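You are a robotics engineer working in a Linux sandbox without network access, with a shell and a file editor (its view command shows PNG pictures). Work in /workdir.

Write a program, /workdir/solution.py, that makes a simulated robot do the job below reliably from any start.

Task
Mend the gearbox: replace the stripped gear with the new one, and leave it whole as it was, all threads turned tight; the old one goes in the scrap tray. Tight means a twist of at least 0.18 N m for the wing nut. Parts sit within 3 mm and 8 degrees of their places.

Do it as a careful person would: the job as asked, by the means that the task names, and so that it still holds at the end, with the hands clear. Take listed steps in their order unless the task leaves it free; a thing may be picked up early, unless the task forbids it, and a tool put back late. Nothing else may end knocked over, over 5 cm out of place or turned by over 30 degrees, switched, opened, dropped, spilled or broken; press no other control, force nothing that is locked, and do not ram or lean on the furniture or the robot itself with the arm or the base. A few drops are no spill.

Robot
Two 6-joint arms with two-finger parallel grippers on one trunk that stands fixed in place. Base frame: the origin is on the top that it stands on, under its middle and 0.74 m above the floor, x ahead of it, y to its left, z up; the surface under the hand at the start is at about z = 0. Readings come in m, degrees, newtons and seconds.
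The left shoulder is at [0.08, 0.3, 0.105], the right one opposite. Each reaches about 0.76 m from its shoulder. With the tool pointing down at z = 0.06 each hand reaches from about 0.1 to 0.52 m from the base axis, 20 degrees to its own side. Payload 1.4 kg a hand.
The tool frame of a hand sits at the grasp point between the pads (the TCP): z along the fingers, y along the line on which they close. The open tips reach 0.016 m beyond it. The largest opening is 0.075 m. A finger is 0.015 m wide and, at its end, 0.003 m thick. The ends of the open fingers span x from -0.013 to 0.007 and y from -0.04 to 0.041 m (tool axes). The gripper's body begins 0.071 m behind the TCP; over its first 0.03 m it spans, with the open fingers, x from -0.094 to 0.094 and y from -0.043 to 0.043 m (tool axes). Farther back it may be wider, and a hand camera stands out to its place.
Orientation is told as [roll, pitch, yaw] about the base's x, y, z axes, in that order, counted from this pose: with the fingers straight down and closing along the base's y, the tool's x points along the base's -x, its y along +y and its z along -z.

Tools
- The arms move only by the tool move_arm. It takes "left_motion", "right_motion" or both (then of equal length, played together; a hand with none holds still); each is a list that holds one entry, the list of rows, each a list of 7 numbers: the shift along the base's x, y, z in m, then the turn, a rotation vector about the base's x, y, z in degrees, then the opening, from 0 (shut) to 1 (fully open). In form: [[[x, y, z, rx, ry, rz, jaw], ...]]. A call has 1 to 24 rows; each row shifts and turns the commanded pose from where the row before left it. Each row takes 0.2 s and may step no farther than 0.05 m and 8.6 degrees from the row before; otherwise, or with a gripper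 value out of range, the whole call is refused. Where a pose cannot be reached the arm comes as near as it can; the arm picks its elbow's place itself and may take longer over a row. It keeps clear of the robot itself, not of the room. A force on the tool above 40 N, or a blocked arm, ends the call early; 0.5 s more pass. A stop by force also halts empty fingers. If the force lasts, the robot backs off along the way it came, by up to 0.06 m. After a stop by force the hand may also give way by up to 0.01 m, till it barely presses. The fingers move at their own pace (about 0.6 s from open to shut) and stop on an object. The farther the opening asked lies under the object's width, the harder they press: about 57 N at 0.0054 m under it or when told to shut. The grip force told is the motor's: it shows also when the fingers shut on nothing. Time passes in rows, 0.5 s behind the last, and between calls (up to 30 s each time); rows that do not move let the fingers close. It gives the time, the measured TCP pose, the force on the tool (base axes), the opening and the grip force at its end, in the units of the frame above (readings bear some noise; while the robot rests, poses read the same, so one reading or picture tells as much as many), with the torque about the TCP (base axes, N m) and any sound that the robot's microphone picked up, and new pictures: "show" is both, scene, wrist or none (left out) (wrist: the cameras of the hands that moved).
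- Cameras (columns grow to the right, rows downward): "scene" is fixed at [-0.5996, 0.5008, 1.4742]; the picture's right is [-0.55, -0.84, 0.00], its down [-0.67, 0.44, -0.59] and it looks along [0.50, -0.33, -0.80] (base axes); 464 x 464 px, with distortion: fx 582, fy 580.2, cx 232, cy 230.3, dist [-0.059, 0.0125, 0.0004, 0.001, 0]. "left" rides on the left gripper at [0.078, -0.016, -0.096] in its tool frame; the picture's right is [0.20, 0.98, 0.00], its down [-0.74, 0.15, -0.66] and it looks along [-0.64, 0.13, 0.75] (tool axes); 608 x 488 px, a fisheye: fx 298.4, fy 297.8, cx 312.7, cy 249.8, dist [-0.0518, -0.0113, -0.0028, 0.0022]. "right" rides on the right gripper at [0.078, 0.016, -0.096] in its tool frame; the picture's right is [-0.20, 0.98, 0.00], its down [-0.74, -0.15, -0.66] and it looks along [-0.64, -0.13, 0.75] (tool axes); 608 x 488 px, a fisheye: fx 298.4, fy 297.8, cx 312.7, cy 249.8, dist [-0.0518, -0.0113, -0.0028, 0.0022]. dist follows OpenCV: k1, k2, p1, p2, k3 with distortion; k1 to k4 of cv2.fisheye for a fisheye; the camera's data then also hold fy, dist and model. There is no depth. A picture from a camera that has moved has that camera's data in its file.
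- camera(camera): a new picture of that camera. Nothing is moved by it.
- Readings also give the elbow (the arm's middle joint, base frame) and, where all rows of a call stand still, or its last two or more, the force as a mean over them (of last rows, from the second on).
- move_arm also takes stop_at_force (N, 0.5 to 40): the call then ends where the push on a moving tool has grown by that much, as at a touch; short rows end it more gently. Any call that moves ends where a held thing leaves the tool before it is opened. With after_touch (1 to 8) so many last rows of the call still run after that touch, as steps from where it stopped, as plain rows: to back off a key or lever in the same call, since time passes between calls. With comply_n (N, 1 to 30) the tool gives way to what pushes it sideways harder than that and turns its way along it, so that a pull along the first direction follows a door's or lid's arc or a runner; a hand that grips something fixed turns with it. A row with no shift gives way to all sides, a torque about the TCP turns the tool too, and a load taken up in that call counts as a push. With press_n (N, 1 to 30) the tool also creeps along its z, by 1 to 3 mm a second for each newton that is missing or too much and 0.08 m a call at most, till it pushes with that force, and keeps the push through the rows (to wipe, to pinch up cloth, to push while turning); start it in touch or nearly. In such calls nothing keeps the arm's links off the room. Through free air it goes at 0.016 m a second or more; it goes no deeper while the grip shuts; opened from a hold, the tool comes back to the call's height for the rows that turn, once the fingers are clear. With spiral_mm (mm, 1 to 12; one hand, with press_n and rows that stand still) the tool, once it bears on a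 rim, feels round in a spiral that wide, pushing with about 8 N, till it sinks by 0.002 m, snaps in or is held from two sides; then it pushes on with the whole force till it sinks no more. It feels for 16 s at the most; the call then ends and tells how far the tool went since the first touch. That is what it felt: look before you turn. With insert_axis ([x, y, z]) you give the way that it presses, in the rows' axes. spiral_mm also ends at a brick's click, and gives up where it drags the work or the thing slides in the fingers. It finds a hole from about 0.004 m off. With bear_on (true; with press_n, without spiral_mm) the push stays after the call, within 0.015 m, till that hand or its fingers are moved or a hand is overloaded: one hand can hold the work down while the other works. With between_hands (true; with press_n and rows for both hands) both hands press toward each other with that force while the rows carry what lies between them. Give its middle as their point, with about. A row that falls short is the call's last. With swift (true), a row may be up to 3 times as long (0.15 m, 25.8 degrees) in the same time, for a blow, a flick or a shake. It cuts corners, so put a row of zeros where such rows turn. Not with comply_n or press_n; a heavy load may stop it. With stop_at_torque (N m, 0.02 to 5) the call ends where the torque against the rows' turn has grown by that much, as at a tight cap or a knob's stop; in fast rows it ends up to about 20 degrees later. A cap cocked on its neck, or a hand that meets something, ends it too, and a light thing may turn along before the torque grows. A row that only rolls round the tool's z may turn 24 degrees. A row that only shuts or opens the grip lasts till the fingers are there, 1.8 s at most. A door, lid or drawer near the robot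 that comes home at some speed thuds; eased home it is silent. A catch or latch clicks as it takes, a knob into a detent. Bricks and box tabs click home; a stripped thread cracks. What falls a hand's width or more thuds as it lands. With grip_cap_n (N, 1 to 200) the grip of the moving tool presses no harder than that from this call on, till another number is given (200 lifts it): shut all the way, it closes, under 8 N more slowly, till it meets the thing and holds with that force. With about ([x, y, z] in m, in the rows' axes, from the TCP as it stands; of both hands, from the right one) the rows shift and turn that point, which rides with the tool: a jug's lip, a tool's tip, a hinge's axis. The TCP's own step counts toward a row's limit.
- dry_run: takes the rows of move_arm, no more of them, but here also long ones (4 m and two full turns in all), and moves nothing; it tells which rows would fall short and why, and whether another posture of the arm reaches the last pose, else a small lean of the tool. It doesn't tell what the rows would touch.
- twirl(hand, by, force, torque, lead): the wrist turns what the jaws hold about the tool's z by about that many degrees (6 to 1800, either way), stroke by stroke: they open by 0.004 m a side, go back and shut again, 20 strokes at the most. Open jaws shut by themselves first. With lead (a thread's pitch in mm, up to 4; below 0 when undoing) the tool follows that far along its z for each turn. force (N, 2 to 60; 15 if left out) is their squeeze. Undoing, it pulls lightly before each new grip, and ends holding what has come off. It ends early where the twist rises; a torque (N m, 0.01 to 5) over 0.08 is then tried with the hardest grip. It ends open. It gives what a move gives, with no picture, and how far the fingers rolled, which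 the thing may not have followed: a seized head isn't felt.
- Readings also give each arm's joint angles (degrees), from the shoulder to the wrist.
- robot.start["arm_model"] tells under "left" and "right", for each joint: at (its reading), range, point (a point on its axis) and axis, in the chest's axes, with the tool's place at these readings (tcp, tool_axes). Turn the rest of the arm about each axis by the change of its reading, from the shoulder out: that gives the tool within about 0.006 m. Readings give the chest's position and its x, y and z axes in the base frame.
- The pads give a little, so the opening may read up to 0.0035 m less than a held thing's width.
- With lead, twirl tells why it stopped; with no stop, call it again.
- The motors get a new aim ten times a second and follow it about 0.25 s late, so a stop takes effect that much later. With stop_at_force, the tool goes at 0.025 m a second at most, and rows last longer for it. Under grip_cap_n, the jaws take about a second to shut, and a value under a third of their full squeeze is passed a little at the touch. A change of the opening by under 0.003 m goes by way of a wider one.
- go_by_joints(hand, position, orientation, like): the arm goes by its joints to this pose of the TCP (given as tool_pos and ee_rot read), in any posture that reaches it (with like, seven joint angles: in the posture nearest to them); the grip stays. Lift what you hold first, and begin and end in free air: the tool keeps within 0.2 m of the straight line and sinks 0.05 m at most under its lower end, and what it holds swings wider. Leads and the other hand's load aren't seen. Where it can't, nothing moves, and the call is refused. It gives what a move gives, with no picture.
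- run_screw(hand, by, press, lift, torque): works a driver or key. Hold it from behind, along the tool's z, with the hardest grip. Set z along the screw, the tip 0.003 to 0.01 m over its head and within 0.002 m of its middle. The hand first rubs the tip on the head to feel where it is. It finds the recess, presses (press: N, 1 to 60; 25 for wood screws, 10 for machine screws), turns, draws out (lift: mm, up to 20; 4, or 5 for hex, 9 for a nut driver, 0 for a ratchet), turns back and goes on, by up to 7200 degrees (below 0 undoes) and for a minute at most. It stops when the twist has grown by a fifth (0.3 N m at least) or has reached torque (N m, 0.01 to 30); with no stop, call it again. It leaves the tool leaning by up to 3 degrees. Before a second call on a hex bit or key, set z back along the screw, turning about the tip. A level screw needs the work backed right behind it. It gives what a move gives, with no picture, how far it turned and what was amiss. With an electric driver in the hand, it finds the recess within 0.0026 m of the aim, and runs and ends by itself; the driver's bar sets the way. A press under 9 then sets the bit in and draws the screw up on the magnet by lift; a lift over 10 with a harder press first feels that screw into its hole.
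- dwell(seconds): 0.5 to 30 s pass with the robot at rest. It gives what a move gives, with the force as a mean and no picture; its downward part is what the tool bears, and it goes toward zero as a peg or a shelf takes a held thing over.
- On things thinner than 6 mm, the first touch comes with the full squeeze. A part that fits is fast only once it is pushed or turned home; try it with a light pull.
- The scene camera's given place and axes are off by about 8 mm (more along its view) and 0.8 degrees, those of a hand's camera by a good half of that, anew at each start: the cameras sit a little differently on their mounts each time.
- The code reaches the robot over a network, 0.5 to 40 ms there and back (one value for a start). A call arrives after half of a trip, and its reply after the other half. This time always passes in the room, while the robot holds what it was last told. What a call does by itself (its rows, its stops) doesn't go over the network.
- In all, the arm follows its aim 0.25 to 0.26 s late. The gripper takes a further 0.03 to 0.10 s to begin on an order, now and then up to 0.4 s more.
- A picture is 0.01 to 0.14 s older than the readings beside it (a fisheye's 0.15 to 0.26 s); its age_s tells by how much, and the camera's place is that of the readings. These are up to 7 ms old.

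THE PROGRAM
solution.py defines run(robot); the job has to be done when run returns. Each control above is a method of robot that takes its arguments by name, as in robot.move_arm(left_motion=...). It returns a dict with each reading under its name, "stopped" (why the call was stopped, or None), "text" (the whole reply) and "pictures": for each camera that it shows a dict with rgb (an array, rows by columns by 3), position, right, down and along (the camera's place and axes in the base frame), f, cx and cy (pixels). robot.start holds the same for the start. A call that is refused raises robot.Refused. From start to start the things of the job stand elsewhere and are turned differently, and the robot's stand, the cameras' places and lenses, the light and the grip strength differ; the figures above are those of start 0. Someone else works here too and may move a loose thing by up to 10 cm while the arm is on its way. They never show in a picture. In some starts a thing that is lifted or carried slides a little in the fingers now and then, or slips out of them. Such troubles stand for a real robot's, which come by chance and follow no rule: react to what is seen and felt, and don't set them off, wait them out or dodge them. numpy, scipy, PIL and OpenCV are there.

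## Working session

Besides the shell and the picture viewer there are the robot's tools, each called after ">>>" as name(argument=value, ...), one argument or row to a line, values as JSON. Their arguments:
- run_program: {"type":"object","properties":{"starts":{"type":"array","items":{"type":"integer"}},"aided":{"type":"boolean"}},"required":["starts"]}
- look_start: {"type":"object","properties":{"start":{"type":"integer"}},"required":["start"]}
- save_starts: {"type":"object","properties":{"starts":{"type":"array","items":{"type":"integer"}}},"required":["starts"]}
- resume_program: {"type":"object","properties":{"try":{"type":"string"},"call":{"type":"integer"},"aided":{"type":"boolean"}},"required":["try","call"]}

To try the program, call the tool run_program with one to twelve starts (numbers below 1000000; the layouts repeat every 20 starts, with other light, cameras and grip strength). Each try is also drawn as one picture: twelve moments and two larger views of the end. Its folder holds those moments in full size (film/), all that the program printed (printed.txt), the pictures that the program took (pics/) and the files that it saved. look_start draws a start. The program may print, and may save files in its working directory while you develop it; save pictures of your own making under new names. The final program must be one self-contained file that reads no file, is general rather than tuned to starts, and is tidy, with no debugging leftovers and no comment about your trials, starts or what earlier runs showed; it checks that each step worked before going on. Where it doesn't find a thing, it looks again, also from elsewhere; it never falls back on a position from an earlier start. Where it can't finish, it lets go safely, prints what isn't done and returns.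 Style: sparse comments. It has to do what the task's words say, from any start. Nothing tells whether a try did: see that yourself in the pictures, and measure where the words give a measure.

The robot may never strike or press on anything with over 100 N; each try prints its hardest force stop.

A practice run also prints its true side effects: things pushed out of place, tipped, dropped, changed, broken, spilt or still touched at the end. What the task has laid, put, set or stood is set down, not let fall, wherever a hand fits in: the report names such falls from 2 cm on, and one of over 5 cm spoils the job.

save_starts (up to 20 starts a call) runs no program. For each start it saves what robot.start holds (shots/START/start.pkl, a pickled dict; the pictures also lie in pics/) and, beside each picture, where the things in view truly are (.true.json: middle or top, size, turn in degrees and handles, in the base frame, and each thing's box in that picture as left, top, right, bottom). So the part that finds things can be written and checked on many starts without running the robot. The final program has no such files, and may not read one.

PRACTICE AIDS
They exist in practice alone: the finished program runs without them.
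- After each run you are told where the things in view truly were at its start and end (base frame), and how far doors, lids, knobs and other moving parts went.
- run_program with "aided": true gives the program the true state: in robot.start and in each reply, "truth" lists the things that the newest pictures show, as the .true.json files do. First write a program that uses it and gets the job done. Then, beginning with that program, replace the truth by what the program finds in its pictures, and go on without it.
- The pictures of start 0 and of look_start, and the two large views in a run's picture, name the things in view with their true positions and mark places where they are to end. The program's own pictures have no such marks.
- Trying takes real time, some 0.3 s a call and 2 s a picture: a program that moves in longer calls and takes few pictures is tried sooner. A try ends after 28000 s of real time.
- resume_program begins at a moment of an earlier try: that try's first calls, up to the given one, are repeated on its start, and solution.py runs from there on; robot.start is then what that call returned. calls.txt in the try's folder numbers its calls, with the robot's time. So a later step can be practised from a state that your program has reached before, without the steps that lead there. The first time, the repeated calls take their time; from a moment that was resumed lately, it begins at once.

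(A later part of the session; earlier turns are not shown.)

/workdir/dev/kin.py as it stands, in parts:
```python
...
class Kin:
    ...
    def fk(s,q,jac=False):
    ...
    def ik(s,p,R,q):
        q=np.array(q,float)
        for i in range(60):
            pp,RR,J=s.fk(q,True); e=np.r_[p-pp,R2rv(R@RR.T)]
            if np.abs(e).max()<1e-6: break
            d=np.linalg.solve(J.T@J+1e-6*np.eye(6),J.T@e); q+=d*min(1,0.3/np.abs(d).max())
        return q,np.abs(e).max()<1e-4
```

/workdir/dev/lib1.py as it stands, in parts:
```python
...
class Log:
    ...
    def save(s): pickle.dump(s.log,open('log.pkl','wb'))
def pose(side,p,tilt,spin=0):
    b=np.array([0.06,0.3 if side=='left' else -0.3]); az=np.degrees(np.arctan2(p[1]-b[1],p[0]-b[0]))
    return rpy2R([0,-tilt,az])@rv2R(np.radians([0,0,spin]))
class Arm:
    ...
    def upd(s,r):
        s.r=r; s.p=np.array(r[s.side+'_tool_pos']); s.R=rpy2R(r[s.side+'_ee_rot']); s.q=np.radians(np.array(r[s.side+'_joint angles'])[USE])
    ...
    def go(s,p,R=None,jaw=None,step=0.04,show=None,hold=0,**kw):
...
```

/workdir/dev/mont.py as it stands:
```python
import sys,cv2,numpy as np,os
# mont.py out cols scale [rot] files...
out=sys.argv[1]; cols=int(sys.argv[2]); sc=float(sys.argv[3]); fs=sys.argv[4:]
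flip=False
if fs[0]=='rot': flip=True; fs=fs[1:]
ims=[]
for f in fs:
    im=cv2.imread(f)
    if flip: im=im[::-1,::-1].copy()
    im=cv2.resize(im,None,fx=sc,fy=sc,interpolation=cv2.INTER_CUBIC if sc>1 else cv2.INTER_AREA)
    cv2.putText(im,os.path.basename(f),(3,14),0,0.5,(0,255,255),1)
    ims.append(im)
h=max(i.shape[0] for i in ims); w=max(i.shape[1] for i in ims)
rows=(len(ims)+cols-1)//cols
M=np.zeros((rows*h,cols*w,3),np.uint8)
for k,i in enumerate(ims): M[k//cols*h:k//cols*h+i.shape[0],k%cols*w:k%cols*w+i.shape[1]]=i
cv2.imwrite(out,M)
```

```bash
cd /workdir; cat dev/kin.py dev/lib1.py > solution.py; cat >> solution.py <<'E'
def run(robot):
    robot=Log(robot)
    np.set_printoptions(precision=2,suppress=True,linewidth=200)
    try:
      for side in ['left','right']:
        A=Arm(robot,side); sg=1 if side=='left' else -1
        p=np.array([0.33,0.34*sg,0.12]); R=pose(side,p,10); A.go(p,R)
        for j in [1,.7,.45,.25,.1,0]:
            A.go(p,jaw=j,hold=3); robot.camera(camera=side)
        A.go(p,jaw=1,hold=3)
        if side=='right': break
        def rep(t):
            qc,_=A.K.ik(A.cp,A.cR,A.q); q,_=A.K.ik(A.p,A.R,A.q); J=A.K.fk(q,True)[2]
            print(t,A.r['time_s'],(A.cp-A.p)*1000,np.degrees(qc-q),J.T@np.r_[A.r[side+'_force'],A.r[side+'_moment']])
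        for k in range(6):
            for dz in (0.03,0):
                A.go(p+[0,0,dz],step=0.01); rep(f'z{dz}')
                if k<3:
                    for i in range(2): A.go(A.cp); rep('   zero')
                    A.upd(robot.dwell(seconds=2)); rep('   dwell')
        for k in range(10): A.go(A.cp+[0,0,-.002]); rep('down2')
        for k in range(10): A.go(A.cp+[0,0.001,0]); rep('y1')
        for k in range(10): A.go(A.cp+[0.001,0,0]); rep('x1')
        for k in range(4):
            for dz in (0.03,0):
                A.go(p+[0,0,dz],step=0.002); rep(f'slow z{dz}')
    finally: robot.save()
E
```

```text
(no output)
```

>>> run_program(
  starts=[16,2,8,5,13,19],
)

```text
start 16: the program ran to its end; ended at 113 s after 97 calls; force stops 0; side effects: none; picture: runs/005_start16/film.png
truly, at the start (base frame, m): new gear middle [0.369, 0.275, 0.018], turned -149.0 degrees; gearbox cover middle [0.31, 0.05, 0.072], turned -90.0 degrees; wing nut middle [0.31, 0.123, 0.073], turned -90.0 degrees; wing nut middle [0.31, -0.023, 0.073], turned -90.0 degrees; spline cap middle [0.31, 0.05, 0.108], turned -90.0 degrees; scrap tray top [0.32, -0.27, 0.004], turned -90.0 degrees; scrap tray middle [0.32, -0.27, 0.015], turned -90.0 degrees; leaflet middle [0.604, 0.031, 0.133], turned -92.0 degrees; parts bin middle [0.665, -0.48, 0.063], turned -88.0 degrees
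truly, at the end (base frame, m): new gear middle [0.421, 0.302, 0.018], turned -152.0 degrees; gearbox cover middle [0.31, 0.05, 0.072], turned -90.0 degrees; wing nut middle [0.31, 0.123, 0.073], turned -90.0 degrees; wing nut middle [0.31, -0.023, 0.073], turned -90.0 degrees; spline cap middle [0.31, 0.05, 0.108], turned -90.0 degrees; scrap tray top [0.32, -0.27, 0.004], turned -90.0 degrees; scrap tray middle [0.32, -0.27, 0.015], turned -90.0 degrees; parts bin middle [0.665, -0.48, 0.063], turned -88.0 degrees; leaflet middle [0.604, 0.031, 0.133], turned -92.0 degrees
0.8 ] [ 0.23 -0.6  -1.29 -0.61 -0.18  0.1 ]
y1 59.6 [-0.1  2.9 -2.6] [-0.5  -0.05  0.65 -0.79 -0.04 -0.76] [ 0.06 -0.45 -1.07 -0.51 -0.07  0.06]
y1 60.3 [ 0.   2.5 -2.7] [-0.42 -0.04  0.66 -0.81 -0.02 -0.68] [ 0.24 -0.45 -0.79 -0.26 -0.19  0.12]
y1 61.0 [ 0.   3.  -2.7] [-0.52  0.07  0.55 -0.71 -0.02 -0.68] [ 0.42 -0.22 -0.43 -0.14 -0.29  0.14]
y1 61.7 [ 0.1  2.5 -2.7] [-0.47  0.08  0.54 -0.71 -0.13 -0.73] [ 0.32 -0.06 -0.03  0.09 -0.23  0.07]
y1 62.5 [ 0.3  2.7 -2.6] [-0.51  0.13  0.46 -0.69 -0.12 -0.67] [ 0.21 -0.03 -0.05  0.05 -0.11  0.05]
y1 63.2 [ 0.6  3.2 -2.4] [-0.59  0.21  0.34 -0.64 -0.15 -0.85] [ 0.2   0.17 -0.11 -0.21 -0.13  0.08]
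x1 63.9 [ 1.7  2.1 -2.5] [-0.34  0.4   0.16 -0.66 -0.11 -0.6 ] [ 0.05 -0.04 -0.11  0.02 -0.05  0.03]
x1 64.6 [ 2.7  2.1 -2.5] [-0.3   0.52  0.03 -0.75 -0.1  -0.57] [ 0.11 -0.04  0.25  0.3  -0.09  0.06]
x1 65.3 [ 3.6  2.  -2.5] [-0.25  0.71 -0.16 -0.75 -0.1  -0.52] [ 0.13  0.28  0.9   0.62 -0.09  0.06]
x1 66.0 [ 4.6  2.2 -2.3] [-0.26  0.93 -0.43 -0.7  -0.08 -0.43] [ 0.09  0.12  0.68  0.55 -0.07  0.02]
x1 66.8 [ 5.7  2.5 -1.5] [-0.29  0.97 -0.66 -0.71 -0.09 -0.45] [-0.07  0.33  1.04  0.7   0.03 -0.01]
x1 67.5 [ 6.5  2.3 -0.1] [-0.22  0.74 -0.75 -0.78 -0.09 -0.39] [-0.13  0.17  1.2   1.03  0.04  0.01]
x1 68.2 [7.4 2.5 0.1] [-0.23  0.93 -1.   -0.73 -0.09 -0.4 ] [ 0.11  0.56  1.48  0.92 -0.09  0.06]
x1 68.9 [8.3 2.2 1. ] [-0.15  0.91 -1.19 -0.72 -0.08 -0.31] [ 0.13  0.71  1.86  1.12 -0.12  0.05]
x1 69.6 [8.1 1.7 0.5] [-0.05  0.86 -1.03 -0.83 -0.08 -0.32] [-0.01  0.56  1.67  1.09 -0.01  0.06]
x1 70.3 [8.9 1.9 0.6] [-0.07  1.03 -1.23 -0.8  -0.07 -0.23] [ 0.07  0.5   1.81  1.26 -0.06  0.04]
slow z0.03 76.6 [ 1.6 -0.6 11.2] [ 0.22 -0.69 -1.87  1.26  0.14  0.24] [-0.28  0.52  0.81  0.19  0.17 -0.09]
slow z0 80.1 [ 1.4 -0.7  0.5] [ 0.23 -0.56  0.44 -0.78  0.14  0.26] [-0.03 -0.52 -1.53 -0.88 -0.   -0.03]
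slow z0.03 83.6 [1.  0.5 7.6] [-0.01 -0.28 -1.46  1.04  0.1   0.01] [-0.03  0.78  1.07  0.21  0.03 -0.05]
slow z0 87.1 [ 1.2  0.3 -0.3] [ 0.03 -0.47  0.54 -0.86  0.11  0.06] [-0.11 -0.48 -1.37 -0.75  0.02 -0.01]
slow z0.03 90.6 [1.9 0.  8.9] [ 0.11 -0.17 -1.86  1.24  0.12  0.14] [ 0.03  0.8   1.11  0.22 -0.01  0.  ]
slow z0 94.1 [ 2.   0.4 -0.1] [ 0.04 -0.48  0.5  -1.01  0.11  0.06] [ 0.03 -0.26 -1.31 -0.92 -0.01 -0.01]
slow z0.03 97.7 [1.8 0.7 7.8] [-0.03 -0.19 -1.6   0.99  0.11  0.09] [-0.13  0.86  1.46  0.5   0.07 -0.04]
slow z0 101.2 [ 0.9  0.5 -0.5] [-0.02 -0.53  0.64 -0.91  0.1   0.01] [-0.07 -0.37 -1.44 -0.92  0.03 -0.05]

start 2: the program ran to its end; ended at 115 s after 97 calls; force stops 0; side effects: none; picture: runs/005_start2/film.png
truly, at the start (base frame, m): new gear middle [0.371, 0.293, 0.018], turned 7.0 degrees; gearbox cover middle [0.31, 0.1, 0.072], turned -90.0 degrees; wing nut middle [0.31, 0.173, 0.073], turned -90.0 degrees; wing nut middle [0.31, 0.027, 0.073], turned -90.0 degrees; spline cap middle [0.31, 0.1, 0.108], turned -90.0 degrees; scrap tray top [0.32, -0.22, 0.004], turned -90.0 degrees; scrap tray middle [0.32, -0.22, 0.015], turned -90.0 degrees; parts bin middle [0.665, -0.43, 0.063], turned -88.0 degrees; leaflet middle [0.617, 0.052, 0.133], turned -98.0 degrees
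truly, at the end (base frame, m): new gear middle [0.371, 0.293, 0.018], turned 7.0 degrees; gearbox cover middle [0.31, 0.1, 0.072], turned -90.0 degrees; wing nut middle [0.31, 0.173, 0.073], turned -90.0 degrees; wing nut middle [0.31, 0.027, 0.073], turned -90.0 degrees; spline cap middle [0.31, 0.1, 0.108], turned -90.0 degrees; scrap tray top [0.32, -0.22, 0.004], turned -90.0 degrees; scrap tray middle [0.32, -0.22, 0.015], turned -90.0 degrees; parts bin middle [0.665, -0.43, 0.063], turned -88.0 degrees; leaflet middle [0.617, 0.052, 0.133], turned -98.0 degrees
9 -0.6 ] [ 0.02 -0.43 -0.65 -0.21 -0.05  0.05]
y1 61.0 [-0.7  2.5 -2.7] [-0.33 -0.2   0.81 -0.82  0.19 -0.59] [ 0.31 -0.21 -0.26 -0.03 -0.21  0.09]
y1 61.7 [-0.5  2.2 -2.8] [-0.26 -0.16  0.8  -0.84  0.2  -0.53] [-0.05 -0.34 -0.63 -0.25  0.01  0.04]
y1 62.4 [-0.4  1.7 -2.6] [-0.16 -0.16  0.75 -0.8   0.21 -0.52] [ 0.12 -0.14 -0.24 -0.06 -0.13  0.09]
y1 63.2 [-0.2  2.1 -2.6] [-0.29 -0.1   0.69 -0.79  0.1  -0.55] [ 0.44 -0.15 -0.33 -0.14 -0.31  0.15]
y1 63.9 [ 0.   2.3 -2.5] [-0.32 -0.05  0.62 -0.77  0.08 -0.68] [ 0.28 -0.17 -0.27 -0.03 -0.25  0.13]
y1 64.7 [ 0.3  1.8 -2.5] [-0.21 -0.01  0.57 -0.77  0.09 -0.57] [ 0.3  -0.29 -0.54 -0.19 -0.22  0.11]
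x1 65.4 [ 1.3  1.7 -2.3] [-0.15  0.2   0.32 -0.72  0.1  -0.52] [ 0.29 -0.12 -0.09  0.06 -0.21  0.1 ]
x1 66.1 [ 2.3  1.7 -2.2] [-0.12  0.41  0.08 -0.69  0.11 -0.48] [ 0.07 -0.12  0.2   0.4  -0.07  0.06]
x1 66.9 [ 3.3  1.8 -2. ] [-0.1   0.62 -0.19 -0.64  0.11 -0.47] [ 0.02  0.51  1.29  0.77 -0.05  0.04]
x1 67.6 [ 4.3  1.7 -1.8] [-0.05  0.83 -0.44 -0.59  0.12 -0.42] [ 0.31  0.38  1.13  0.73 -0.19  0.08]
x1 68.4 [ 5.   1.8 -0.7] [-0.05  0.68 -0.55 -0.63  0.12 -0.41] [ 0.16  0.55  1.37  0.82 -0.13  0.06]
x1 69.1 [6.  1.7 0.7] [ 0.    0.58 -0.78 -0.61  0.12 -0.36] [ 0.16  0.6   1.74  1.07 -0.08  0.02]
x1 69.9 [6.9 1.6 1.2] [ 0.05  0.67 -0.98 -0.59  0.12 -0.32] [ 0.25  0.7   1.91  1.17 -0.17  0.1 ]
x1 70.6 [7.5 1.7 1.7] [ 0.05  0.7  -1.13 -0.57  0.12 -0.32] [ 0.28  0.37  1.38  0.92 -0.18  0.08]
x1 71.3 [7.8 2.  1.8] [-0.01  0.77 -1.23 -0.54  0.13 -0.27] [-0.2   0.65  1.64  0.96  0.13  0.01]
x1 72.1 [7.2 2.3 1.2] [-0.08  0.85 -1.18 -0.47  0.12 -0.35] [-0.12  0.61  1.77  1.13  0.07 -0.  ]
slow z0.03 78.4 [ 0.7 -0.5  9.8] [ 0.29 -1.08 -1.15  0.73  0.35  0.31] [-0.29  0.77  0.75 -0.08  0.19 -0.09]
slow z0 81.9 [-0.6 -0.4 -0.7] [ 0.23 -0.79  0.95 -0.86  0.34  0.25] [-0.54 -0.37 -1.24 -0.75  0.34 -0.13]
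slow z0.03 85.5 [1.4 0.4 9.3] [ 0.13 -0.63 -1.5   0.93  0.32  0.16] [-0.24  0.76  0.85  0.08  0.16 -0.13]
slow z0 89.0 [ 0.1 -0.1  1. ] [ 0.19 -0.73  0.5  -0.57  0.34  0.22] [-0.38 -0.25 -1.26 -0.86  0.19 -0.08]
slow z0.03 92.5 [0.9 0.4 8.6] [ 0.11 -0.47 -1.49  1.06  0.34  0.24] [-0.11  0.64  0.87  0.18  0.1  -0.07]
slow z0 96.1 [-0.3  0.2  0.2] [ 0.12 -0.71  0.66 -0.66  0.34  0.24] [-0.07 -0.32 -1.4  -0.95  0.01 -0.05]
slow z0.03 99.6 [1.7 0.7 9.5] [ 0.08 -0.46 -1.71  1.07  0.33  0.2 ] [ 0.06  0.75  0.94  0.15 -0.01 -0.06]
slow z0 103.2 [-0.4  0.3 -0.6] [ 0.09 -0.63  0.77 -0.74  0.34  0.22] [-0.05 -0.35 -1.13 -0.61  0.02 -0.06]

start 8: the program ran to its end; ended at 114 s after 97 calls; force stops 0; side effects: none; picture: runs/005_start8/film.png
truly, at the start (base frame, m): new gear middle [0.437, 0.369, 0.018], turned 110.0 degrees; gearbox cover middle [0.36, 0.1, 0.072], turned -90.0 degrees; wing nut middle [0.36, 0.173, 0.073], turned -90.0 degrees; wing nut middle [0.36, 0.027, 0.073], turned -90.0 degrees; spline cap middle [0.36, 0.1, 0.108], turned -90.0 degrees; scrap tray top [0.37, -0.22, 0.004], turned -90.0 degrees; scrap tray middle [0.37, -0.22, 0.015], turned -90.0 degrees; leaflet middle [0.685, 0.073, 0.133], turned -84.0 degrees; parts bin middle [0.715, -0.43, 0.063], turned -88.0 degrees
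truly, at the end (base frame, m): new gear middle [0.437, 0.369, 0.018], turned 110.0 degrees; gearbox cover middle [0.36, 0.1, 0.072], turned -90.0 degrees; wing nut middle [0.36, 0.173, 0.073], turned -90.0 degrees; wing nut middle [0.36, 0.027, 0.073], turned -90.0 degrees; spline cap middle [0.36, 0.1, 0.108], turned -90.0 degrees; scrap tray top [0.37, -0.22, 0.004], turned -90.0 degrees; scrap tray middle [0.37, -0.22, 0.015], turned -90.0 degrees; parts bin middle [0.715, -0.43, 0.063], turned -88.0 degrees; leaflet middle [0.685, 0.073, 0.133], turned -84.0 degrees
0.26 -0.79] [ 0.22 -0.4  -1.19 -0.64 -0.18  0.06]
y1 60.0 [-0.5  3.7 -1.7] [-0.55 -0.32  0.7  -0.79  0.14 -0.91] [ 0.03 -0.41 -1.   -0.47 -0.03  0.02]
y1 60.7 [-0.5  4.3 -1.7] [-0.67 -0.29  0.68 -0.79  0.13 -0.93] [ 0.36 -0.33 -1.33 -0.89 -0.29  0.09]
y1 61.4 [-0.1  2.6 -1.7] [-0.38 -0.26  0.65 -0.79  0.06 -0.74] [ 0.17 -0.16 -0.62 -0.36 -0.16  0.12]
y1 62.2 [-0.2  3.3 -2. ] [-0.53 -0.25  0.71 -0.86  0.06 -0.79] [ 0.23 -0.23 -0.61 -0.33 -0.19  0.04]
y1 62.9 [ 0.3  2.5 -1.6] [-0.35 -0.18  0.55 -0.77  0.08 -0.62] [ 0.12 -0.25 -0.51 -0.18 -0.1   0.07]
y1 63.6 [ 0.4  3.  -1.7] [-0.45 -0.14  0.53 -0.79  0.07 -0.71] [ 0.02 -0.07 -0.21 -0.1  -0.07  0.08]
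x1 64.3 [ 1.4  3.  -1.7] [-0.41 -0.02  0.4  -0.88  0.07 -0.67] [ 0.52  0.02  0.03  0.05 -0.33  0.12]
x1 65.1 [ 2.4  3.  -1.6] [-0.44  0.2   0.16 -0.85 -0.03 -0.7 ] [ 0.08 -0.08 -0.33 -0.16 -0.06  0.04]
x1 65.8 [ 3.3  3.2 -1.6] [-0.44  0.39 -0.05 -0.85 -0.03 -0.7 ] [ 0.28  0.05  0.5   0.43 -0.17  0.02]
x1 66.5 [ 4.3  2.9 -1.5] [-0.35  0.59 -0.28 -0.82 -0.02 -0.61] [-0.09  0.01  0.48  0.49  0.02  0.03]
x1 67.3 [ 5.2  2.9 -1.5] [-0.32  0.79 -0.47 -0.81 -0.01 -0.58] [-0.06  0.18  0.9   0.71 -0.01  0.08]
x1 68.0 [6.1 2.7 0.2] [-0.19  0.65 -0.74 -0.72  0.1  -0.46] [-0.09  0.33  1.09  0.8  -0.    0.03]
x1 68.7 [6.7 3.  1.5] [-0.24  0.49 -0.87 -0.72  0.1  -0.4 ] [-0.06  0.51  1.5   1.   -0.02 -0.01]
x1 69.4 [7.6 3.  1.5] [-0.21  0.68 -1.07 -0.71  0.11 -0.37] [ 0.01  0.53  1.66  1.12 -0.03  0.01]
x1 70.2 [8.2 2.8 2. ] [-0.15  0.7  -1.21 -0.69  0.12 -0.32] [-0.36  0.44  1.7   1.22  0.19 -0.04]
x1 70.9 [8.1 3.1 2.4] [-0.21  0.68 -1.28 -0.6   0.11 -0.38] [-0.01  0.69  1.79  1.1   0.02  0.03]
slow z0.03 77.1 [ 0.6  1.1 11.1] [-0.03 -1.13 -1.41  0.93  0.31  0.09] [-0.18  0.64  0.69 -0.01  0.05 -0.07]
slow z0 80.7 [-0.5  1.1 -0.2] [-0.07 -0.81  0.86 -0.85  0.31  0.06] [-0.05 -0.55 -1.29 -0.65 -0.01 -0.  ]
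slow z0.03 84.2 [1.1 1.4 8.5] [-0.08 -0.68 -1.27  0.74  0.31  0.05] [ 0.04  0.58  0.7   0.02 -0.07 -0.02]
slow z0 87.7 [-0.3  1.4  0. ] [-0.12 -0.85  0.86 -0.9   0.3   0.01] [-0.45 -0.46 -1.42 -0.82  0.26 -0.08]
slow z0.03 91.2 [0.9 0.9 8.3] [ 0.02 -0.55 -1.34  0.9   0.31  0.05] [-0.3   0.7   0.96  0.17  0.16 -0.03]
slow z0 94.8 [-0.2  1.4  0.3] [-0.12 -0.74  0.67 -0.73  0.3   0.01] [-0.14 -0.34 -1.16 -0.71  0.08 -0.06]
slow z0.03 98.3 [1.  1.6 7.4] [-0.12 -0.52 -1.17  0.69  0.3   0.01] [-0.01  0.75  1.09  0.29  0.02 -0.08]
slow z0 101.8 [0.6 1.3 0.6] [-0.07 -0.67  0.53 -0.76  0.31  0.05] [-0.04 -0.6  -1.61 -0.86  0.02 -0.06]

start 5: the program ran to its end; ended at 113 s after 97 calls; force stops 0; side effects: none; picture: runs/005_start5/film.png
truly, at the start (base frame, m): new gear middle [0.248, 0.303, 0.018], turned -165.0 degrees; gearbox cover middle [0.26, 0.1, 0.072], turned -90.0 degrees; wing nut middle [0.26, 0.173, 0.073], turned -90.0 degrees; wing nut middle [0.26, 0.027, 0.073], turned -90.0 degrees; spline cap middle [0.26, 0.1, 0.108], turned -90.0 degrees; scrap tray top [0.27, -0.22, 0.004], turned -90.0 degrees; scrap tray middle [0.27, -0.22, 0.015], turned -90.0 degrees; leaflet middle [0.57, 0.202, 0.133], turned -85.0 degrees; parts bin middle [0.615, -0.43, 0.063], turned -88.0 degrees
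truly, at the end (base frame, m): new gear middle [0.248, 0.303, 0.018], turned -165.0 degrees; gearbox cover middle [0.26, 0.1, 0.072], turned -90.0 degrees; wing nut middle [0.26, 0.173, 0.073], turned -90.0 degrees; wing nut middle [0.26, 0.027, 0.073], turned -90.0 degrees; spline cap middle [0.26, 0.1, 0.108], turned -90.0 degrees; scrap tray top [0.27, -0.22, 0.004], turned -90.0 degrees; scrap tray middle [0.27, -0.22, 0.015], turned -90.0 degrees; leaflet middle [0.57, 0.202, 0.133], turned -85.0 degrees; parts bin middle [0.615, -0.43, 0.063], turned -88.0 degrees
 ] [ 0.23 -0.23 -0.74 -0.44 -0.19  0.09]
y1 59.8 [-0.2  2.6 -2.1] [-0.39 -0.37  0.85 -0.98  0.1  -0.56] [ 0.09 -0.49 -1.02 -0.44 -0.12  0.08]
y1 60.5 [-0.1  3.5 -2.1] [-0.57 -0.32  0.8  -0.98  0.08 -0.64] [ 0.23 -0.28 -0.48 -0.13 -0.14  0.06]
y1 61.2 [ 0.1  3.7 -1.9] [-0.61 -0.27  0.71 -0.93  0.08 -0.67] [ 0.14 -0.35 -0.95 -0.47 -0.11  0.07]
y1 61.9 [ 0.2  3.4 -2.2] [-0.6  -0.25  0.75 -1.   -0.03 -0.66] [ 0.47 -0.32 -0.57 -0.17 -0.34  0.14]
y1 62.6 [ 0.5  3.5 -1.9] [-0.61 -0.19  0.62 -0.93 -0.04 -0.77] [ 0.05 -0.34 -0.7  -0.29 -0.06  0.02]
y1 63.4 [ 0.6  3.1 -1.9] [-0.53 -0.18  0.61 -0.93 -0.03 -0.69] [ 0.2  -0.32 -0.57 -0.17 -0.13  0.08]
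x1 64.1 [ 1.6  2.8 -1.9] [-0.49  0.03  0.4  -0.92 -0.13 -0.65] [ 0.33 -0.06 -0.24 -0.07 -0.18  0.09]
x1 64.8 [ 2.6  2.7 -1.9] [-0.43  0.23  0.19 -0.92 -0.12 -0.6 ] [ 0.23  0.02  0.14  0.18 -0.14  0.07]
x1 65.5 [ 3.5  2.7 -1.9] [-0.4   0.43 -0.01 -0.91 -0.11 -0.56] [ 0.11  0.13  0.26  0.19 -0.1   0.06]
x1 66.2 [ 4.5  2.7 -1.9] [-0.37  0.64 -0.23 -0.91 -0.1  -0.53] [ 0.01  0.06  0.83  0.76 -0.05  0.09]
x1 66.9 [ 5.5  2.8 -1.2] [-0.3   0.65 -0.41 -0.94  0.   -0.46] [ 0.2   0.14  0.87  0.73 -0.13  0.07]
x1 67.7 [ 6.4  2.9 -0.3] [-0.29  0.74 -0.71 -0.83  0.   -0.45] [ 0.07  0.21  1.18  0.99 -0.08 -0.  ]
x1 68.4 [ 7.3  2.9 -0.3] [-0.26  0.93 -0.91 -0.82  0.01 -0.42] [-0.02  0.42  1.4   0.99 -0.01  0.04]
x1 69.1 [8.1 2.6 1.3] [-0.18  0.68 -1.03 -0.85  0.01 -0.34] [ 0.16  0.67  1.94  1.23 -0.13  0.06]
x1 69.8 [8.2 2.2 0.5] [-0.09  0.89 -1.06 -0.83  0.03 -0.26] [ 0.05  0.51  1.55  1.05 -0.04 -0.01]
x1 70.5 [8.4 2.3 1. ] [-0.11  0.84 -1.13 -0.81  0.03 -0.27] [-0.06  0.58  1.85  1.22 -0.04  0.09]
slow z0.03 76.8 [ 0.  -0.4 10.1] [ 0.18 -1.13 -1.17  0.9   0.25  0.31] [-0.18  0.65  0.51 -0.18  0.14 -0.09]
slow z0 80.3 [ 1.5 -0.4  0.5] [ 0.23 -0.8   0.68 -1.08  0.25  0.35] [-0.16 -0.33 -1.21 -0.74  0.11 -0.09]
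slow z0.03 83.8 [ 0.2 -0.1  7.6] [ 0.13 -0.56 -1.17  0.93  0.24  0.26] [-0.19  0.52  1.03  0.41  0.13 -0.1 ]
slow z0 87.3 [ 0.9 -0.1  0.6] [ 0.15 -0.83  0.69 -0.96  0.24  0.28] [-0.3  -0.39 -1.27 -0.72  0.16 -0.04]
slow z0.03 90.8 [0.9 0.3 8. ] [ 0.07 -0.48 -1.34  0.93  0.23  0.2 ] [-0.15  0.35  0.63  0.2   0.12 -0.06]
slow z0 94.4 [ 0.  -0.1 -0.5] [ 0.13 -0.83  0.95 -1.02  0.24  0.25] [-0.27 -0.35 -1.05 -0.58  0.16 -0.08]
slow z0.03 97.9 [0.7 0.3 7.8] [ 0.07 -0.44 -1.34  0.98  0.23  0.19] [-0.15  0.49  0.96  0.36  0.11 -0.06]
slow z0 101.4 [1.4 0.2 0.8] [ 0.11 -0.72  0.53 -0.91  0.24  0.23] [-0.1  -0.5  -1.43 -0.81  0.04 -0.01]

start 13: the program ran to its end; ended at 114 s after 97 calls; force stops 0; side effects: none; picture: runs/005_start13/film.png
truly, at the start (base frame, m): new gear middle [0.364, 0.242, 0.018], turned -126.0 degrees; gearbox cover middle [0.31, 0.0, 0.072], turned -90.0 degrees; wing nut middle [0.31, 0.073, 0.073], turned -90.0 degrees; wing nut middle [0.31, -0.073, 0.073], turned -90.0 degrees; spline cap middle [0.31, 0.0, 0.108], turned -90.0 degrees; scrap tray top [0.32, -0.32, 0.004], turned -90.0 degrees; scrap tray middle [0.32, -0.32, 0.015], turned -90.0 degrees; leaflet middle [0.61, -0.101, 0.133], turned -83.0 degrees; parts bin middle [0.665, -0.53, 0.063], turned -88.0 degrees
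truly, at the end (base frame, m): new gear middle [0.364, 0.242, 0.018], turned -126.0 degrees; gearbox cover middle [0.31, 0.0, 0.072], turned -90.0 degrees; wing nut middle [0.31, 0.073, 0.073], turned -90.0 degrees; wing nut middle [0.31, -0.073, 0.073], turned -90.0 degrees; spline cap middle [0.31, 0.0, 0.108], turned -90.0 degrees; scrap tray top [0.32, -0.32, 0.004], turned -90.0 degrees; scrap tray middle [0.32, -0.32, 0.015], turned -90.0 degrees; leaflet middle [0.61, -0.101, 0.133], turned -83.0 degrees; parts bin middle [0.665, -0.53, 0.063], turned -88.0 degrees
[ 0.05 -0.43 -0.78 -0.32 -0.1   0.08]
y1 60.4 [-0.8  3.1 -2.2] [-0.45 -0.02  0.52 -0.5   0.18 -0.71] [ 0.25 -0.52 -1.   -0.38 -0.17  0.07]
y1 61.1 [-0.5  3.  -2. ] [-0.47  0.04  0.42 -0.45  0.05 -0.83] [ 0.36 -0.2  -0.3  -0.06 -0.21  0.08]
y1 61.9 [-0.4  3.5 -2. ] [-0.57  0.08  0.38 -0.45  0.05 -0.83] [ 0.25 -0.26 -0.55 -0.22 -0.19  0.1 ]
y1 62.6 [-0.2  2.8 -1.9] [-0.43  0.1   0.33 -0.43  0.08 -0.69] [ 0.27 -0.35 -0.88 -0.48 -0.2   0.1 ]
y1 63.3 [-0.1  2.1 -1.8] [-0.34  0.09  0.32 -0.41 -0.01 -0.61] [ 0.35 -0.23 -0.59 -0.28 -0.24  0.14]
y1 64.0 [ 0.   3.1 -1.8] [-0.54  0.15  0.25 -0.41 -0.02 -0.7 ] [-0.   -0.33 -0.5  -0.16 -0.04  0.1 ]
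x1 64.7 [ 1.4  2.5 -1.9] [-0.37  0.43 -0.01 -0.42 -0.01 -0.63] [ 0.21 -0.12 -0.01  0.13 -0.2   0.15]
x1 65.5 [ 2.3  2.5 -1.8] [-0.34  0.62 -0.22 -0.4  -0.01 -0.6 ] [ 0.23  0.07  0.41  0.36 -0.17  0.09]
x1 66.2 [ 3.3  2.5 -1.8] [-0.3   0.83 -0.44 -0.39  0.   -0.56] [ 0.28  0.25  0.81  0.56 -0.21  0.09]
x1 66.9 [ 4.1  2.4 -1.1] [-0.26  0.8  -0.58 -0.43  0.   -0.52] [ 0.02  0.08  0.68  0.6  -0.04  0.05]
x1 67.7 [ 4.8  2.1 -0.2] [-0.18  0.74 -0.72 -0.42  0.01 -0.44] [ 0.3   0.44  1.67  1.18 -0.19  0.09]
x1 68.4 [6.1 2.2 0.9] [-0.15  0.81 -1.05 -0.36  0.01 -0.42] [-0.09  0.55  1.57  0.99  0.03  0.07]
x1 69.1 [5.9 2.1 0.9] [-0.14  0.76 -1.   -0.36  0.01 -0.4 ] [ 0.37  0.43  1.69  1.19 -0.23  0.08]
x1 69.8 [5.9 2.  0.7] [-0.12  0.85 -1.06 -0.3   0.02 -0.38] [ 0.19  0.55  2.02  1.43 -0.11  0.08]
x1 70.5 [6.7 2.1 0.7] [-0.11  1.03 -1.24 -0.29  0.02 -0.38] [ 0.03  0.62  1.98  1.29 -0.05  0.07]
x1 71.3 [6.2 1.9 0.7] [-0.09  0.91 -1.13 -0.29  0.03 -0.36] [ 0.08  0.28  1.49  1.15 -0.11  0.06]
slow z0.03 77.5 [ 1.4 -1.1 10.6] [ 0.36 -0.85 -1.57  1.02  0.27  0.48] [-0.15  0.57  0.6  -0.    0.1  -0.08]
slow z0 81.0 [-0.4 -1.2  1.6] [ 0.33 -0.97  0.61 -0.54  0.27  0.45] [-0.29 -0.13 -1.29 -1.01  0.24 -0.11]
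slow z0.03 84.6 [ 0.9 -0.9  9.3] [ 0.31 -0.6  -1.53  1.12  0.27  0.43] [-0.12  0.7   0.87  0.1   0.06 -0.07]
slow z0 88.1 [ 0.1 -0.9  1.1] [ 0.29 -0.75  0.51 -0.55  0.27  0.41] [ 0.   -0.1  -0.98 -0.76 -0.   -0.03]
slow z0.03 91.6 [ 0.9 -0.5  9. ] [ 0.23 -0.59 -1.47  1.05  0.26  0.35] [-0.04  0.25  0.63  0.28  0.05 -0.03]
slow z0 95.2 [-0.6 -0.8  0.1] [ 0.25 -0.8   0.79 -0.68  0.26  0.37] [-0.24 -0.59 -1.63 -0.93  0.14 -0.1 ]
slow z0.03 98.7 [ 0.9 -0.5  8.2] [ 0.23 -0.51 -1.37  0.97  0.26  0.35] [ 0.04  0.52  0.71  0.12 -0.02 -0.07]
slow z0 102.2 [ 0.1 -0.9 -0.1] [ 0.29 -0.66  0.68 -0.73  0.27  0.41] [ 0.08 -0.54 -1.34 -0.7  -0.09  0.01]

start 19: the program ran to its end; ended at 115 s after 97 calls; force stops 0; side effects: none; picture: runs/005_start19/film.png
truly, at the start (base frame, m): new gear middle [0.245, 0.218, 0.018], turned 155.0 degrees; gearbox cover middle [0.31, 0.05, 0.072], turned -90.0 degrees; wing nut middle [0.31, 0.123, 0.073], turned -90.0 degrees; wing nut middle [0.31, -0.023, 0.073], turned -90.0 degrees; spline cap middle [0.31, 0.05, 0.108], turned -90.0 degrees; scrap tray top [0.32, -0.27, 0.004], turned -90.0 degrees; scrap tray middle [0.32, -0.27, 0.015], turned -90.0 degrees; leaflet middle [0.635, -0.076, 0.133], turned -82.0 degrees; parts bin middle [0.665, -0.48, 0.063], turned -88.0 degrees
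truly, at the end (base frame, m): new gear middle [0.245, 0.218, 0.018], turned 155.0 degrees; gearbox cover middle [0.31, 0.05, 0.072], turned -90.0 degrees; wing nut middle [0.31, 0.123, 0.073], turned -90.0 degrees; wing nut middle [0.31, -0.023, 0.073], turned -90.0 degrees; spline cap middle [0.31, 0.05, 0.108], turned -90.0 degrees; scrap tray top [0.32, -0.27, 0.004], turned -90.0 degrees; scrap tray middle [0.32, -0.27, 0.015], turned -90.0 degrees; parts bin middle [0.665, -0.48, 0.063], turned -88.0 degrees; leaflet middle [0.635, -0.076, 0.133], turned -82.0 degrees
3] [ 0.21 -0.11 -0.66 -0.43 -0.17  0.08]
y1 60.7 [-0.4  2.9 -1.8] [-0.46 -0.23  0.64 -0.71  0.09 -0.62] [ 0.25 -0.11 -0.59 -0.38 -0.19  0.13]
y1 61.5 [-0.3  2.9 -2. ] [-0.51 -0.2   0.66 -0.76 -0.02 -0.68] [ 0.18 -0.21 -0.49 -0.16 -0.12  0.1 ]
y1 62.2 [ 0.   2.4 -1.8] [-0.41 -0.15  0.57 -0.71 -0.   -0.57] [ 0.15 -0.28 -0.51 -0.14 -0.08  0.09]
y1 62.9 [ 0.1  2.9 -1.8] [-0.51 -0.11  0.52 -0.71 -0.01 -0.57] [ 0.32 -0.4  -0.45  0.01 -0.21  0.05]
y1 63.7 [ 0.1  3.  -1.8] [-0.53 -0.11  0.52 -0.71 -0.01 -0.59] [ 0.26 -0.08 -0.05  0.07 -0.18  0.09]
y1 64.4 [ 0.4  3.3 -1.7] [-0.63 -0.03  0.42 -0.68 -0.13 -0.69] [ 0.42 -0.04 -0.42 -0.29 -0.29  0.11]
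x1 65.1 [ 1.5  2.9 -1.7] [-0.51  0.19  0.19 -0.68 -0.11 -0.58] [ 0.42 -0.16 -0.11  0.09 -0.21  0.08]
x1 65.9 [ 2.4  2.9 -1.7] [-0.48  0.38 -0.   -0.67 -0.1  -0.55] [ 0.22  0.09  0.19  0.16 -0.18  0.14]
x1 66.6 [ 3.4  2.8 -1.7] [-0.43  0.59 -0.22 -0.67 -0.09 -0.49] [ 0.21  0.11  0.18  0.07 -0.09  0.08]
x1 67.3 [ 4.4  2.8 -1.4] [-0.39  0.8  -0.5  -0.59 -0.09 -0.46] [ 0.34  0.01  0.93  0.88 -0.2   0.08]
x1 68.1 [ 5.3  2.9 -1.3] [-0.38  0.9  -0.63 -0.66 -0.09 -0.45] [ 0.22  0.05  0.97  0.89 -0.16  0.08]
x1 68.8 [ 6.   2.8 -0.1] [-0.34  0.83 -0.85 -0.58 -0.09 -0.41] [0.03 0.29 1.23 0.94 0.   0.03]
x1 69.5 [6.7 2.8 1.5] [-0.32  0.58 -0.96 -0.62 -0.09 -0.39] [ 0.26  0.39  1.56  1.16 -0.14  0.08]
x1 70.3 [7.3 2.4 1.8] [-0.22  0.78 -1.23 -0.44 -0.09 -0.38] [ 0.07  0.53  1.57  1.06 -0.05  0.03]
x1 71.0 [6.6 2.2 1.6] [-0.2   0.62 -1.03 -0.49 -0.09 -0.37] [ 0.24  0.76  1.9   1.13 -0.18  0.07]
x1 71.8 [7.5 2.2 1.6] [-0.17  0.81 -1.24 -0.48 -0.08 -0.34] [ 0.03  0.58  1.63  1.02 -0.01  0.01]
slow z0.03 78.0 [ 1.9 -2.1 10.7] [ 0.52 -0.96 -1.49  0.85  0.18  0.54] [-0.17  0.55  0.68  0.03  0.17 -0.11]
slow z0 81.6 [ 0.1 -1.3  1.7] [ 0.37 -0.96  0.57 -0.62  0.26  0.39] [ 0.02 -0.47 -1.71 -1.08 -0.01 -0.01]
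slow z0.03 85.1 [ 0.3 -1.2  8. ] [ 0.36 -0.66 -1.16  0.92  0.26  0.38] [-0.17  0.57  1.    0.38  0.08 -0.03]
slow z0 88.6 [-0.5 -1.2  0.8] [ 0.33 -0.89  0.71 -0.63  0.26  0.35] [-0.15 -0.37 -1.19 -0.72  0.11 -0.05]
slow z0.03 92.2 [ 1.  -0.9  8.6] [ 0.32 -0.68 -1.29  0.86  0.25  0.34] [-0.33  0.62  0.71  0.04  0.18 -0.04]
slow z0 95.7 [-0.2 -1.   0.6] [ 0.3  -0.82  0.69 -0.67  0.25  0.32] [-0.16 -0.52 -1.63 -0.98  0.12 -0.05]
slow z0.03 99.2 [ 1.  -0.7  8.4] [ 0.27 -0.58 -1.34  0.92  0.26  0.4 ] [ 0.    0.52  0.82  0.21  0.   -0.05]
slow z0 102.8 [ 0.1 -0.5  1.3] [ 0.21 -0.83  0.54 -0.61  0.25  0.33] [-0.16 -0.38 -1.26 -0.78  0.15 -0.07]
```

```bash
cd /workdir; cat runs/005_start16/printed.txt;  P=runs/005_start16/pics; python3 dev/mont.py /tmp/a.png 3 1 rot $(ls $P/*_left.png | tail -6)
```

```text
z0.03 12.9 [-3.5  3.6  9.5] [-0.62 -0.84 -1.31  1.75  0.17 -0.78] [ 0.13  0.37  0.46  0.04 -0.15  0.09]
   zero 13.7 [-0.8  3.8  9.4] [-0.58 -0.9  -1.24  1.04  0.18 -0.75] [ 0.17  0.6   1.03  0.35 -0.14  0.05]
   zero 14.4 [-0.9  3.8  9.3] [-0.58 -0.93 -1.19  1.02  0.18 -0.75] [ 0.12  0.49  0.81  0.27 -0.11  0.02]
   dwell 16.9 [-1.1  3.6  9. ] [-0.55 -0.89 -1.16  1.05  0.19 -0.72] [-0.01  0.48  0.44 -0.09 -0.05  0.05]
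z0 18.0 [1.4 3.7 0.1] [-0.5  -0.97  0.94 -1.46  0.2  -0.67] [-0.03 -0.39 -1.12 -0.6  -0.03  0.03]
   zero 18.7 [-1.6  3.3  0.4] [-0.51 -0.98  0.9  -0.71  0.19 -0.67] [ 0.08 -0.51 -1.47 -0.84 -0.1   0.06]
   zero 19.4 [-1.5  3.3  0.4] [-0.51 -0.96  0.88 -0.71  0.19 -0.67] [ 0.18 -0.68 -1.51 -0.74 -0.14  0.06]
   dwell 21.9 [-1.4  3.2  0.5] [-0.48 -1.03  0.93 -0.79  0.18 -0.74] [-0.12 -0.42 -1.48 -0.93  0.03  0.04]
z0.03 23.1 [-1.8  2.3  8.5] [-0.31 -0.62 -1.31  1.43  0.2  -0.58] [-0.16  0.67  0.58 -0.15  0.06  0.01]
   zero 23.8 [1.5 2.8 8.3] [-0.32 -0.64 -1.26  0.61  0.21 -0.58] [ 0.27  0.58  0.84  0.18 -0.23  0.07]
   zero 24.5 [1.5 2.7 8.2] [-0.3  -0.64 -1.24  0.58  0.21 -0.56] [ 0.3   0.47  0.69  0.15 -0.21  0.11]
   dwell 27.0 [1.3 2.6 7.9] [-0.28 -0.6  -1.21  0.61  0.21 -0.55] [ 0.31  0.68  0.92  0.18 -0.19  0.06]
z0 28.1 [ 3.1  2.6 -0.8] [-0.23 -0.73  0.89 -1.76  0.23 -0.5 ] [ 0.43 -0.56 -1.53 -0.8  -0.31  0.09]
   zero 28.8 [ 0.7  2.4 -0.5] [-0.26 -0.6   0.71 -1.01  0.22 -0.53] [ 0.18 -0.31 -1.15 -0.68 -0.17  0.06]
   zero 29.6 [ 0.5  2.3 -0.4] [-0.25 -0.65  0.74 -0.99  0.22 -0.51] [ 0.04 -0.31 -1.36 -0.91 -0.08  0.08]
   dwell 32.1 [ 0.7  2.2 -0.3] [-0.22 -0.61  0.67 -0.96  0.22 -0.49] [ 0.29 -0.27 -1.15 -0.76 -0.23  0.09]
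z0.03 33.2 [0.  2.1 8.5] [-0.22 -0.24 -1.7   1.44  0.22 -0.49] [ 0.45  0.58  0.58 -0.02 -0.3   0.1 ]
   zero 33.9 [2.6 2.7 8. ] [-0.27 -0.32 -1.52  0.64  0.22 -0.53] [-0.14  0.89  1.09  0.12  0.05  0.01]
   zero 34.6 [2.6 2.7 7.9] [-0.27 -0.23 -1.59  0.72  0.22 -0.53] [ 0.05  0.93  1.27  0.26 -0.08  0.06]
   dwell 37.1 [2.4 2.6 7.6] [-0.25 -0.28 -1.47  0.65  0.22 -0.52] [ 0.21  0.71  1.29  0.52 -0.14  0.07]
z0 38.2 [ 2.7  2.3 -1.1] [-0.18 -0.55  0.78 -1.53  0.23 -0.45] [-0.14 -0.36 -1.12 -0.65  0.08 -0.02]
   zero 38.9 [-0.2  1.8 -0.7] [-0.17 -0.54  0.7  -0.76  0.23 -0.44] [ 0.29 -0.44 -1.02 -0.51 -0.22  0.1 ]
   zero 39.6 [-0.2  1.8 -0.6] [-0.17 -0.54  0.67 -0.73  0.23 -0.44] [ 0.43 -0.27 -1.17 -0.77 -0.28  0.07]
   dwell 42.1 [ 0.   1.7 -0.5] [-0.15 -0.5   0.61 -0.71  0.23 -0.41] [-0.2  -0.28 -0.99 -0.55  0.06  0.01]
z0.03 43.2 [-1.2  2.1  8.2] [-0.27 -0.23 -1.64  1.67  0.23 -0.43] [ 0.07  0.28  0.94  0.53 -0.07  0.01]
z0 44.4 [ 4.5  2.9 -0.2] [-0.26 -0.42  0.44 -1.62  0.24 -0.42] [ 0.02 -0.19 -1.25 -0.92 -0.08  0.01]
z0.03 45.5 [-1.3  1.9  5.7] [-0.22 -0.2  -1.1   1.2   0.21 -0.49] [-0.12  0.54  0.7   0.09  0.03 -0.  ]
z0 46.6 [ 2.1  2.1 -2.9] [-0.16 -0.49  1.14 -1.75  0.23 -0.43] [ 0.09 -0.36 -0.82 -0.36 -0.1   0.03]
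z0.03 47.7 [-1.1  1.8  5.4] [-0.2  -0.07 -1.16  1.23  0.22 -0.47] [ 0.04  0.68  0.99  0.21 -0.06  0.01]
z0 48.8 [ 3.6  2.3 -1.3] [-0.16 -0.44  0.72 -1.67  0.24 -0.43] [ 0.19 -0.12 -0.96 -0.7  -0.18  0.09]
down2 49.5 [ 0.8  1.8 -1.8] [-0.14 -0.41  0.81 -1.1   0.23 -0.41] [ 0.17 -0.47 -1.24 -0.65 -0.12 -0.  ]
down2 50.3 [ 0.9  1.9 -2.5] [-0.16 -0.38  0.94 -1.26  0.23 -0.43] [-0.1  -0.36 -1.25 -0.77  0.08 -0.01]
down2 51.0 [ 0.9  2.1 -2.1] [-0.2  -0.37  0.84 -1.17  0.22 -0.46] [ 0.11 -0.48 -1.17 -0.59 -0.12  0.02]
down2 51.7 [ 0.5  1.9 -2.5] [-0.17 -0.36  0.93 -1.16  0.23 -0.44] [-0.05 -0.24 -0.85 -0.48 -0.03  0.04]
down2 52.4 [ 0.6  2.2 -2.3] [-0.23 -0.33  0.85 -1.12  0.22 -0.49] [-0.08 -0.48 -1.17 -0.59 -0.05  0.05]
down2 53.1 [ 0.1  2.2 -2.6] [-0.25 -0.34  0.93 -1.09  0.23 -0.41] [ 0.12 -0.64 -1.28 -0.54 -0.12 -0.  ]
down2 53.9 [ 0.2  1.7 -2.8] [-0.14 -0.32  0.96 -1.13  0.23 -0.41] [-0.   -0.54 -1.27 -0.62 -0.04  0.04]
down2 54.6 [-0.2  1.5 -3.4] [-0.11 -0.22  0.99 -1.07  0.23 -0.38] [ 0.18 -0.36 -0.96 -0.47 -0.15  0.06]
down2 55.3 [-0.6  1.4 -3.6] [-0.11 -0.3   1.12 -1.12  0.24 -0.37] [ 0.13 -0.52 -1.13 -0.48 -0.12  0.05]
down2 56.0 [ 0.2  1.9 -3. ] [-0.18 -0.21  0.89 -1.08  0.22 -0.45] [ 0.09 -0.55 -1.08 -0.43 -0.1   0.04]
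y1 56.7 [-0.2  2.6 -2.9] [-0.33 -0.18  0.84 -0.96  0.2  -0.59] [-0.18 -0.03 -0.52 -0.38  0.04  0.05]
y1 57.4 [-0.1  3.4 -2.8] [-0.54 -0.13  0.77 -0.94  0.06 -0.8 ] [ 0.46 -0.57 -1.36 -0.64 -0.28  0.13]
y1 58.1 [ 0.1  3.3 -2.7] [-0.52 -0.09  0.71 -0.91  0.06 -0.78] [ 0.26 -0.56 -1.12 -0.49 -0.23  0.13]
y1 58.9 [ 0.   3.4 -2.6] [-0.54 -0.02  0.61 -0.79  0.06 -0.8 ] [ 0.23 -0.6  -1.29 -0.61 -0.18  0.1 ]
y1 59.6 [-0.1  2.9 -2.6] [-0.5  -0.05  0.65 -0.79 -0.04 -0.76] [ 0.06 -0.45 -1.07 -0.51 -0.07  0.06]
y1 60.3 [ 0.   2.5 -2.7] [-0.42 -0.04  0.66 -0.81 -0.02 -0.68] [ 0.24 -0.45 -0.79 -0.26 -0.19  0.12]
y1 61.0 [ 0.   3.  -2.7] [-0.52  0.07  0.55 -0.71 -0.02 -0.68] [ 0.42 -0.22 -0.43 -0.14 -0.29  0.14]
y1 61.7 [ 0.1  2.5 -2.7] [-0.47  0.08  0.54 -0.71 -0.13 -0.73] [ 0.32 -0.06 -0.03  0.09 -0.23  0.07]
y1 62.5 [ 0.3  2.7 -2.6] [-0.51  0.13  0.46 -0.69 -0.12 -0.67] [ 0.21 -0.03 -0.05  0.05 -0.11  0.05]
y1 63.2 [ 0.6  3.2 -2.4] [-0.59  0.21  0.34 -0.64 -0.15 -0.85] [ 0.2   0.17 -0.11 -0.21 -0.13  0.08]
x1 63.9 [ 1.7  2.1 -2.5] [-0.34  0.4   0.16 -0.66 -0.11 -0.6 ] [ 0.05 -0.04 -0.11  0.02 -0.05  0.03]
x1 64.6 [ 2.7  2.1 -2.5] [-0.3   0.52  0.03 -0.75 -0.1  -0.57] [ 0.11 -0.04  0.25  0.3  -0.09  0.06]
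x1 65.3 [ 3.6  2.  -2.5] [-0.25  0.71 -0.16 -0.75 -0.1  -0.52] [ 0.13  0.28  0.9   0.62 -0.09  0.06]
x1 66.0 [ 4.6  2.2 -2.3] [-0.26  0.93 -0.43 -0.7  -0.08 -0.43] [ 0.09  0.12  0.68  0.55 -0.07  0.02]
x1 66.8 [ 5.7  2.5 -1.5] [-0.29  0.97 -0.66 -0.71 -0.09 -0.45] [-0.07  0.33  1.04  0.7   0.03 -0.01]
x1 67.5 [ 6.5  2.3 -0.1] [-0.22  0.74 -0.75 -0.78 -0.09 -0.39] [-0.13  0.17  1.2   1.03  0.04  0.01]
x1 68.2 [7.4 2.5 0.1] [-0.23  0.93 -1.   -0.73 -0.09 -0.4 ] [ 0.11  0.56  1.48  0.92 -0.09  0.06]
x1 68.9 [8.3 2.2 1. ] [-0.15  0.91 -1.19 -0.72 -0.08 -0.31] [ 0.13  0.71  1.86  1.12 -0.12  0.05]
x1 69.6 [8.1 1.7 0.5] [-0.05  0.86 -1.03 -0.83 -0.08 -0.32] [-0.01  0.56  1.67  1.09 -0.01  0.06]
x1 70.3 [8.9 1.9 0.6] [-0.07  1.03 -1.23 -0.8  -0.07 -0.23] [ 0.07  0.5   1.81  1.26 -0.06  0.04]
slow z0.03 76.6 [ 1.6 -0.6 11.2] [ 0.22 -0.69 -1.87  1.26  0.14  0.24] [-0.28  0.52  0.81  0.19  0.17 -0.09]
slow z0 80.1 [ 1.4 -0.7  0.5] [ 0.23 -0.56  0.44 -0.78  0.14  0.26] [-0.03 -0.52 -1.53 -0.88 -0.   -0.03]
slow z0.03 83.6 [1.  0.5 7.6] [-0.01 -0.28 -1.46  1.04  0.1   0.01] [-0.03  0.78  1.07  0.21  0.03 -0.05]
slow z0 87.1 [ 1.2  0.3 -0.3] [ 0.03 -0.47  0.54 -0.86  0.11  0.06] [-0.11 -0.48 -1.37 -0.75  0.02 -0.01]
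slow z0.03 90.6 [1.9 0.  8.9] [ 0.11 -0.17 -1.86  1.24  0.12  0.14] [ 0.03  0.8   1.11  0.22 -0.01  0.  ]
slow z0 94.1 [ 2.   0.4 -0.1] [ 0.04 -0.48  0.5  -1.01  0.11  0.06] [ 0.03 -0.26 -1.31 -0.92 -0.01 -0.01]
slow z0.03 97.7 [1.8 0.7 7.8] [-0.03 -0.19 -1.6   0.99  0.11  0.09] [-0.13  0.86  1.46  0.5   0.07 -0.04]
slow z0 101.2 [ 0.9  0.5 -0.5] [-0.02 -0.53  0.64 -0.91  0.1   0.01] [-0.07 -0.37 -1.44 -0.92  0.03 -0.05]
```

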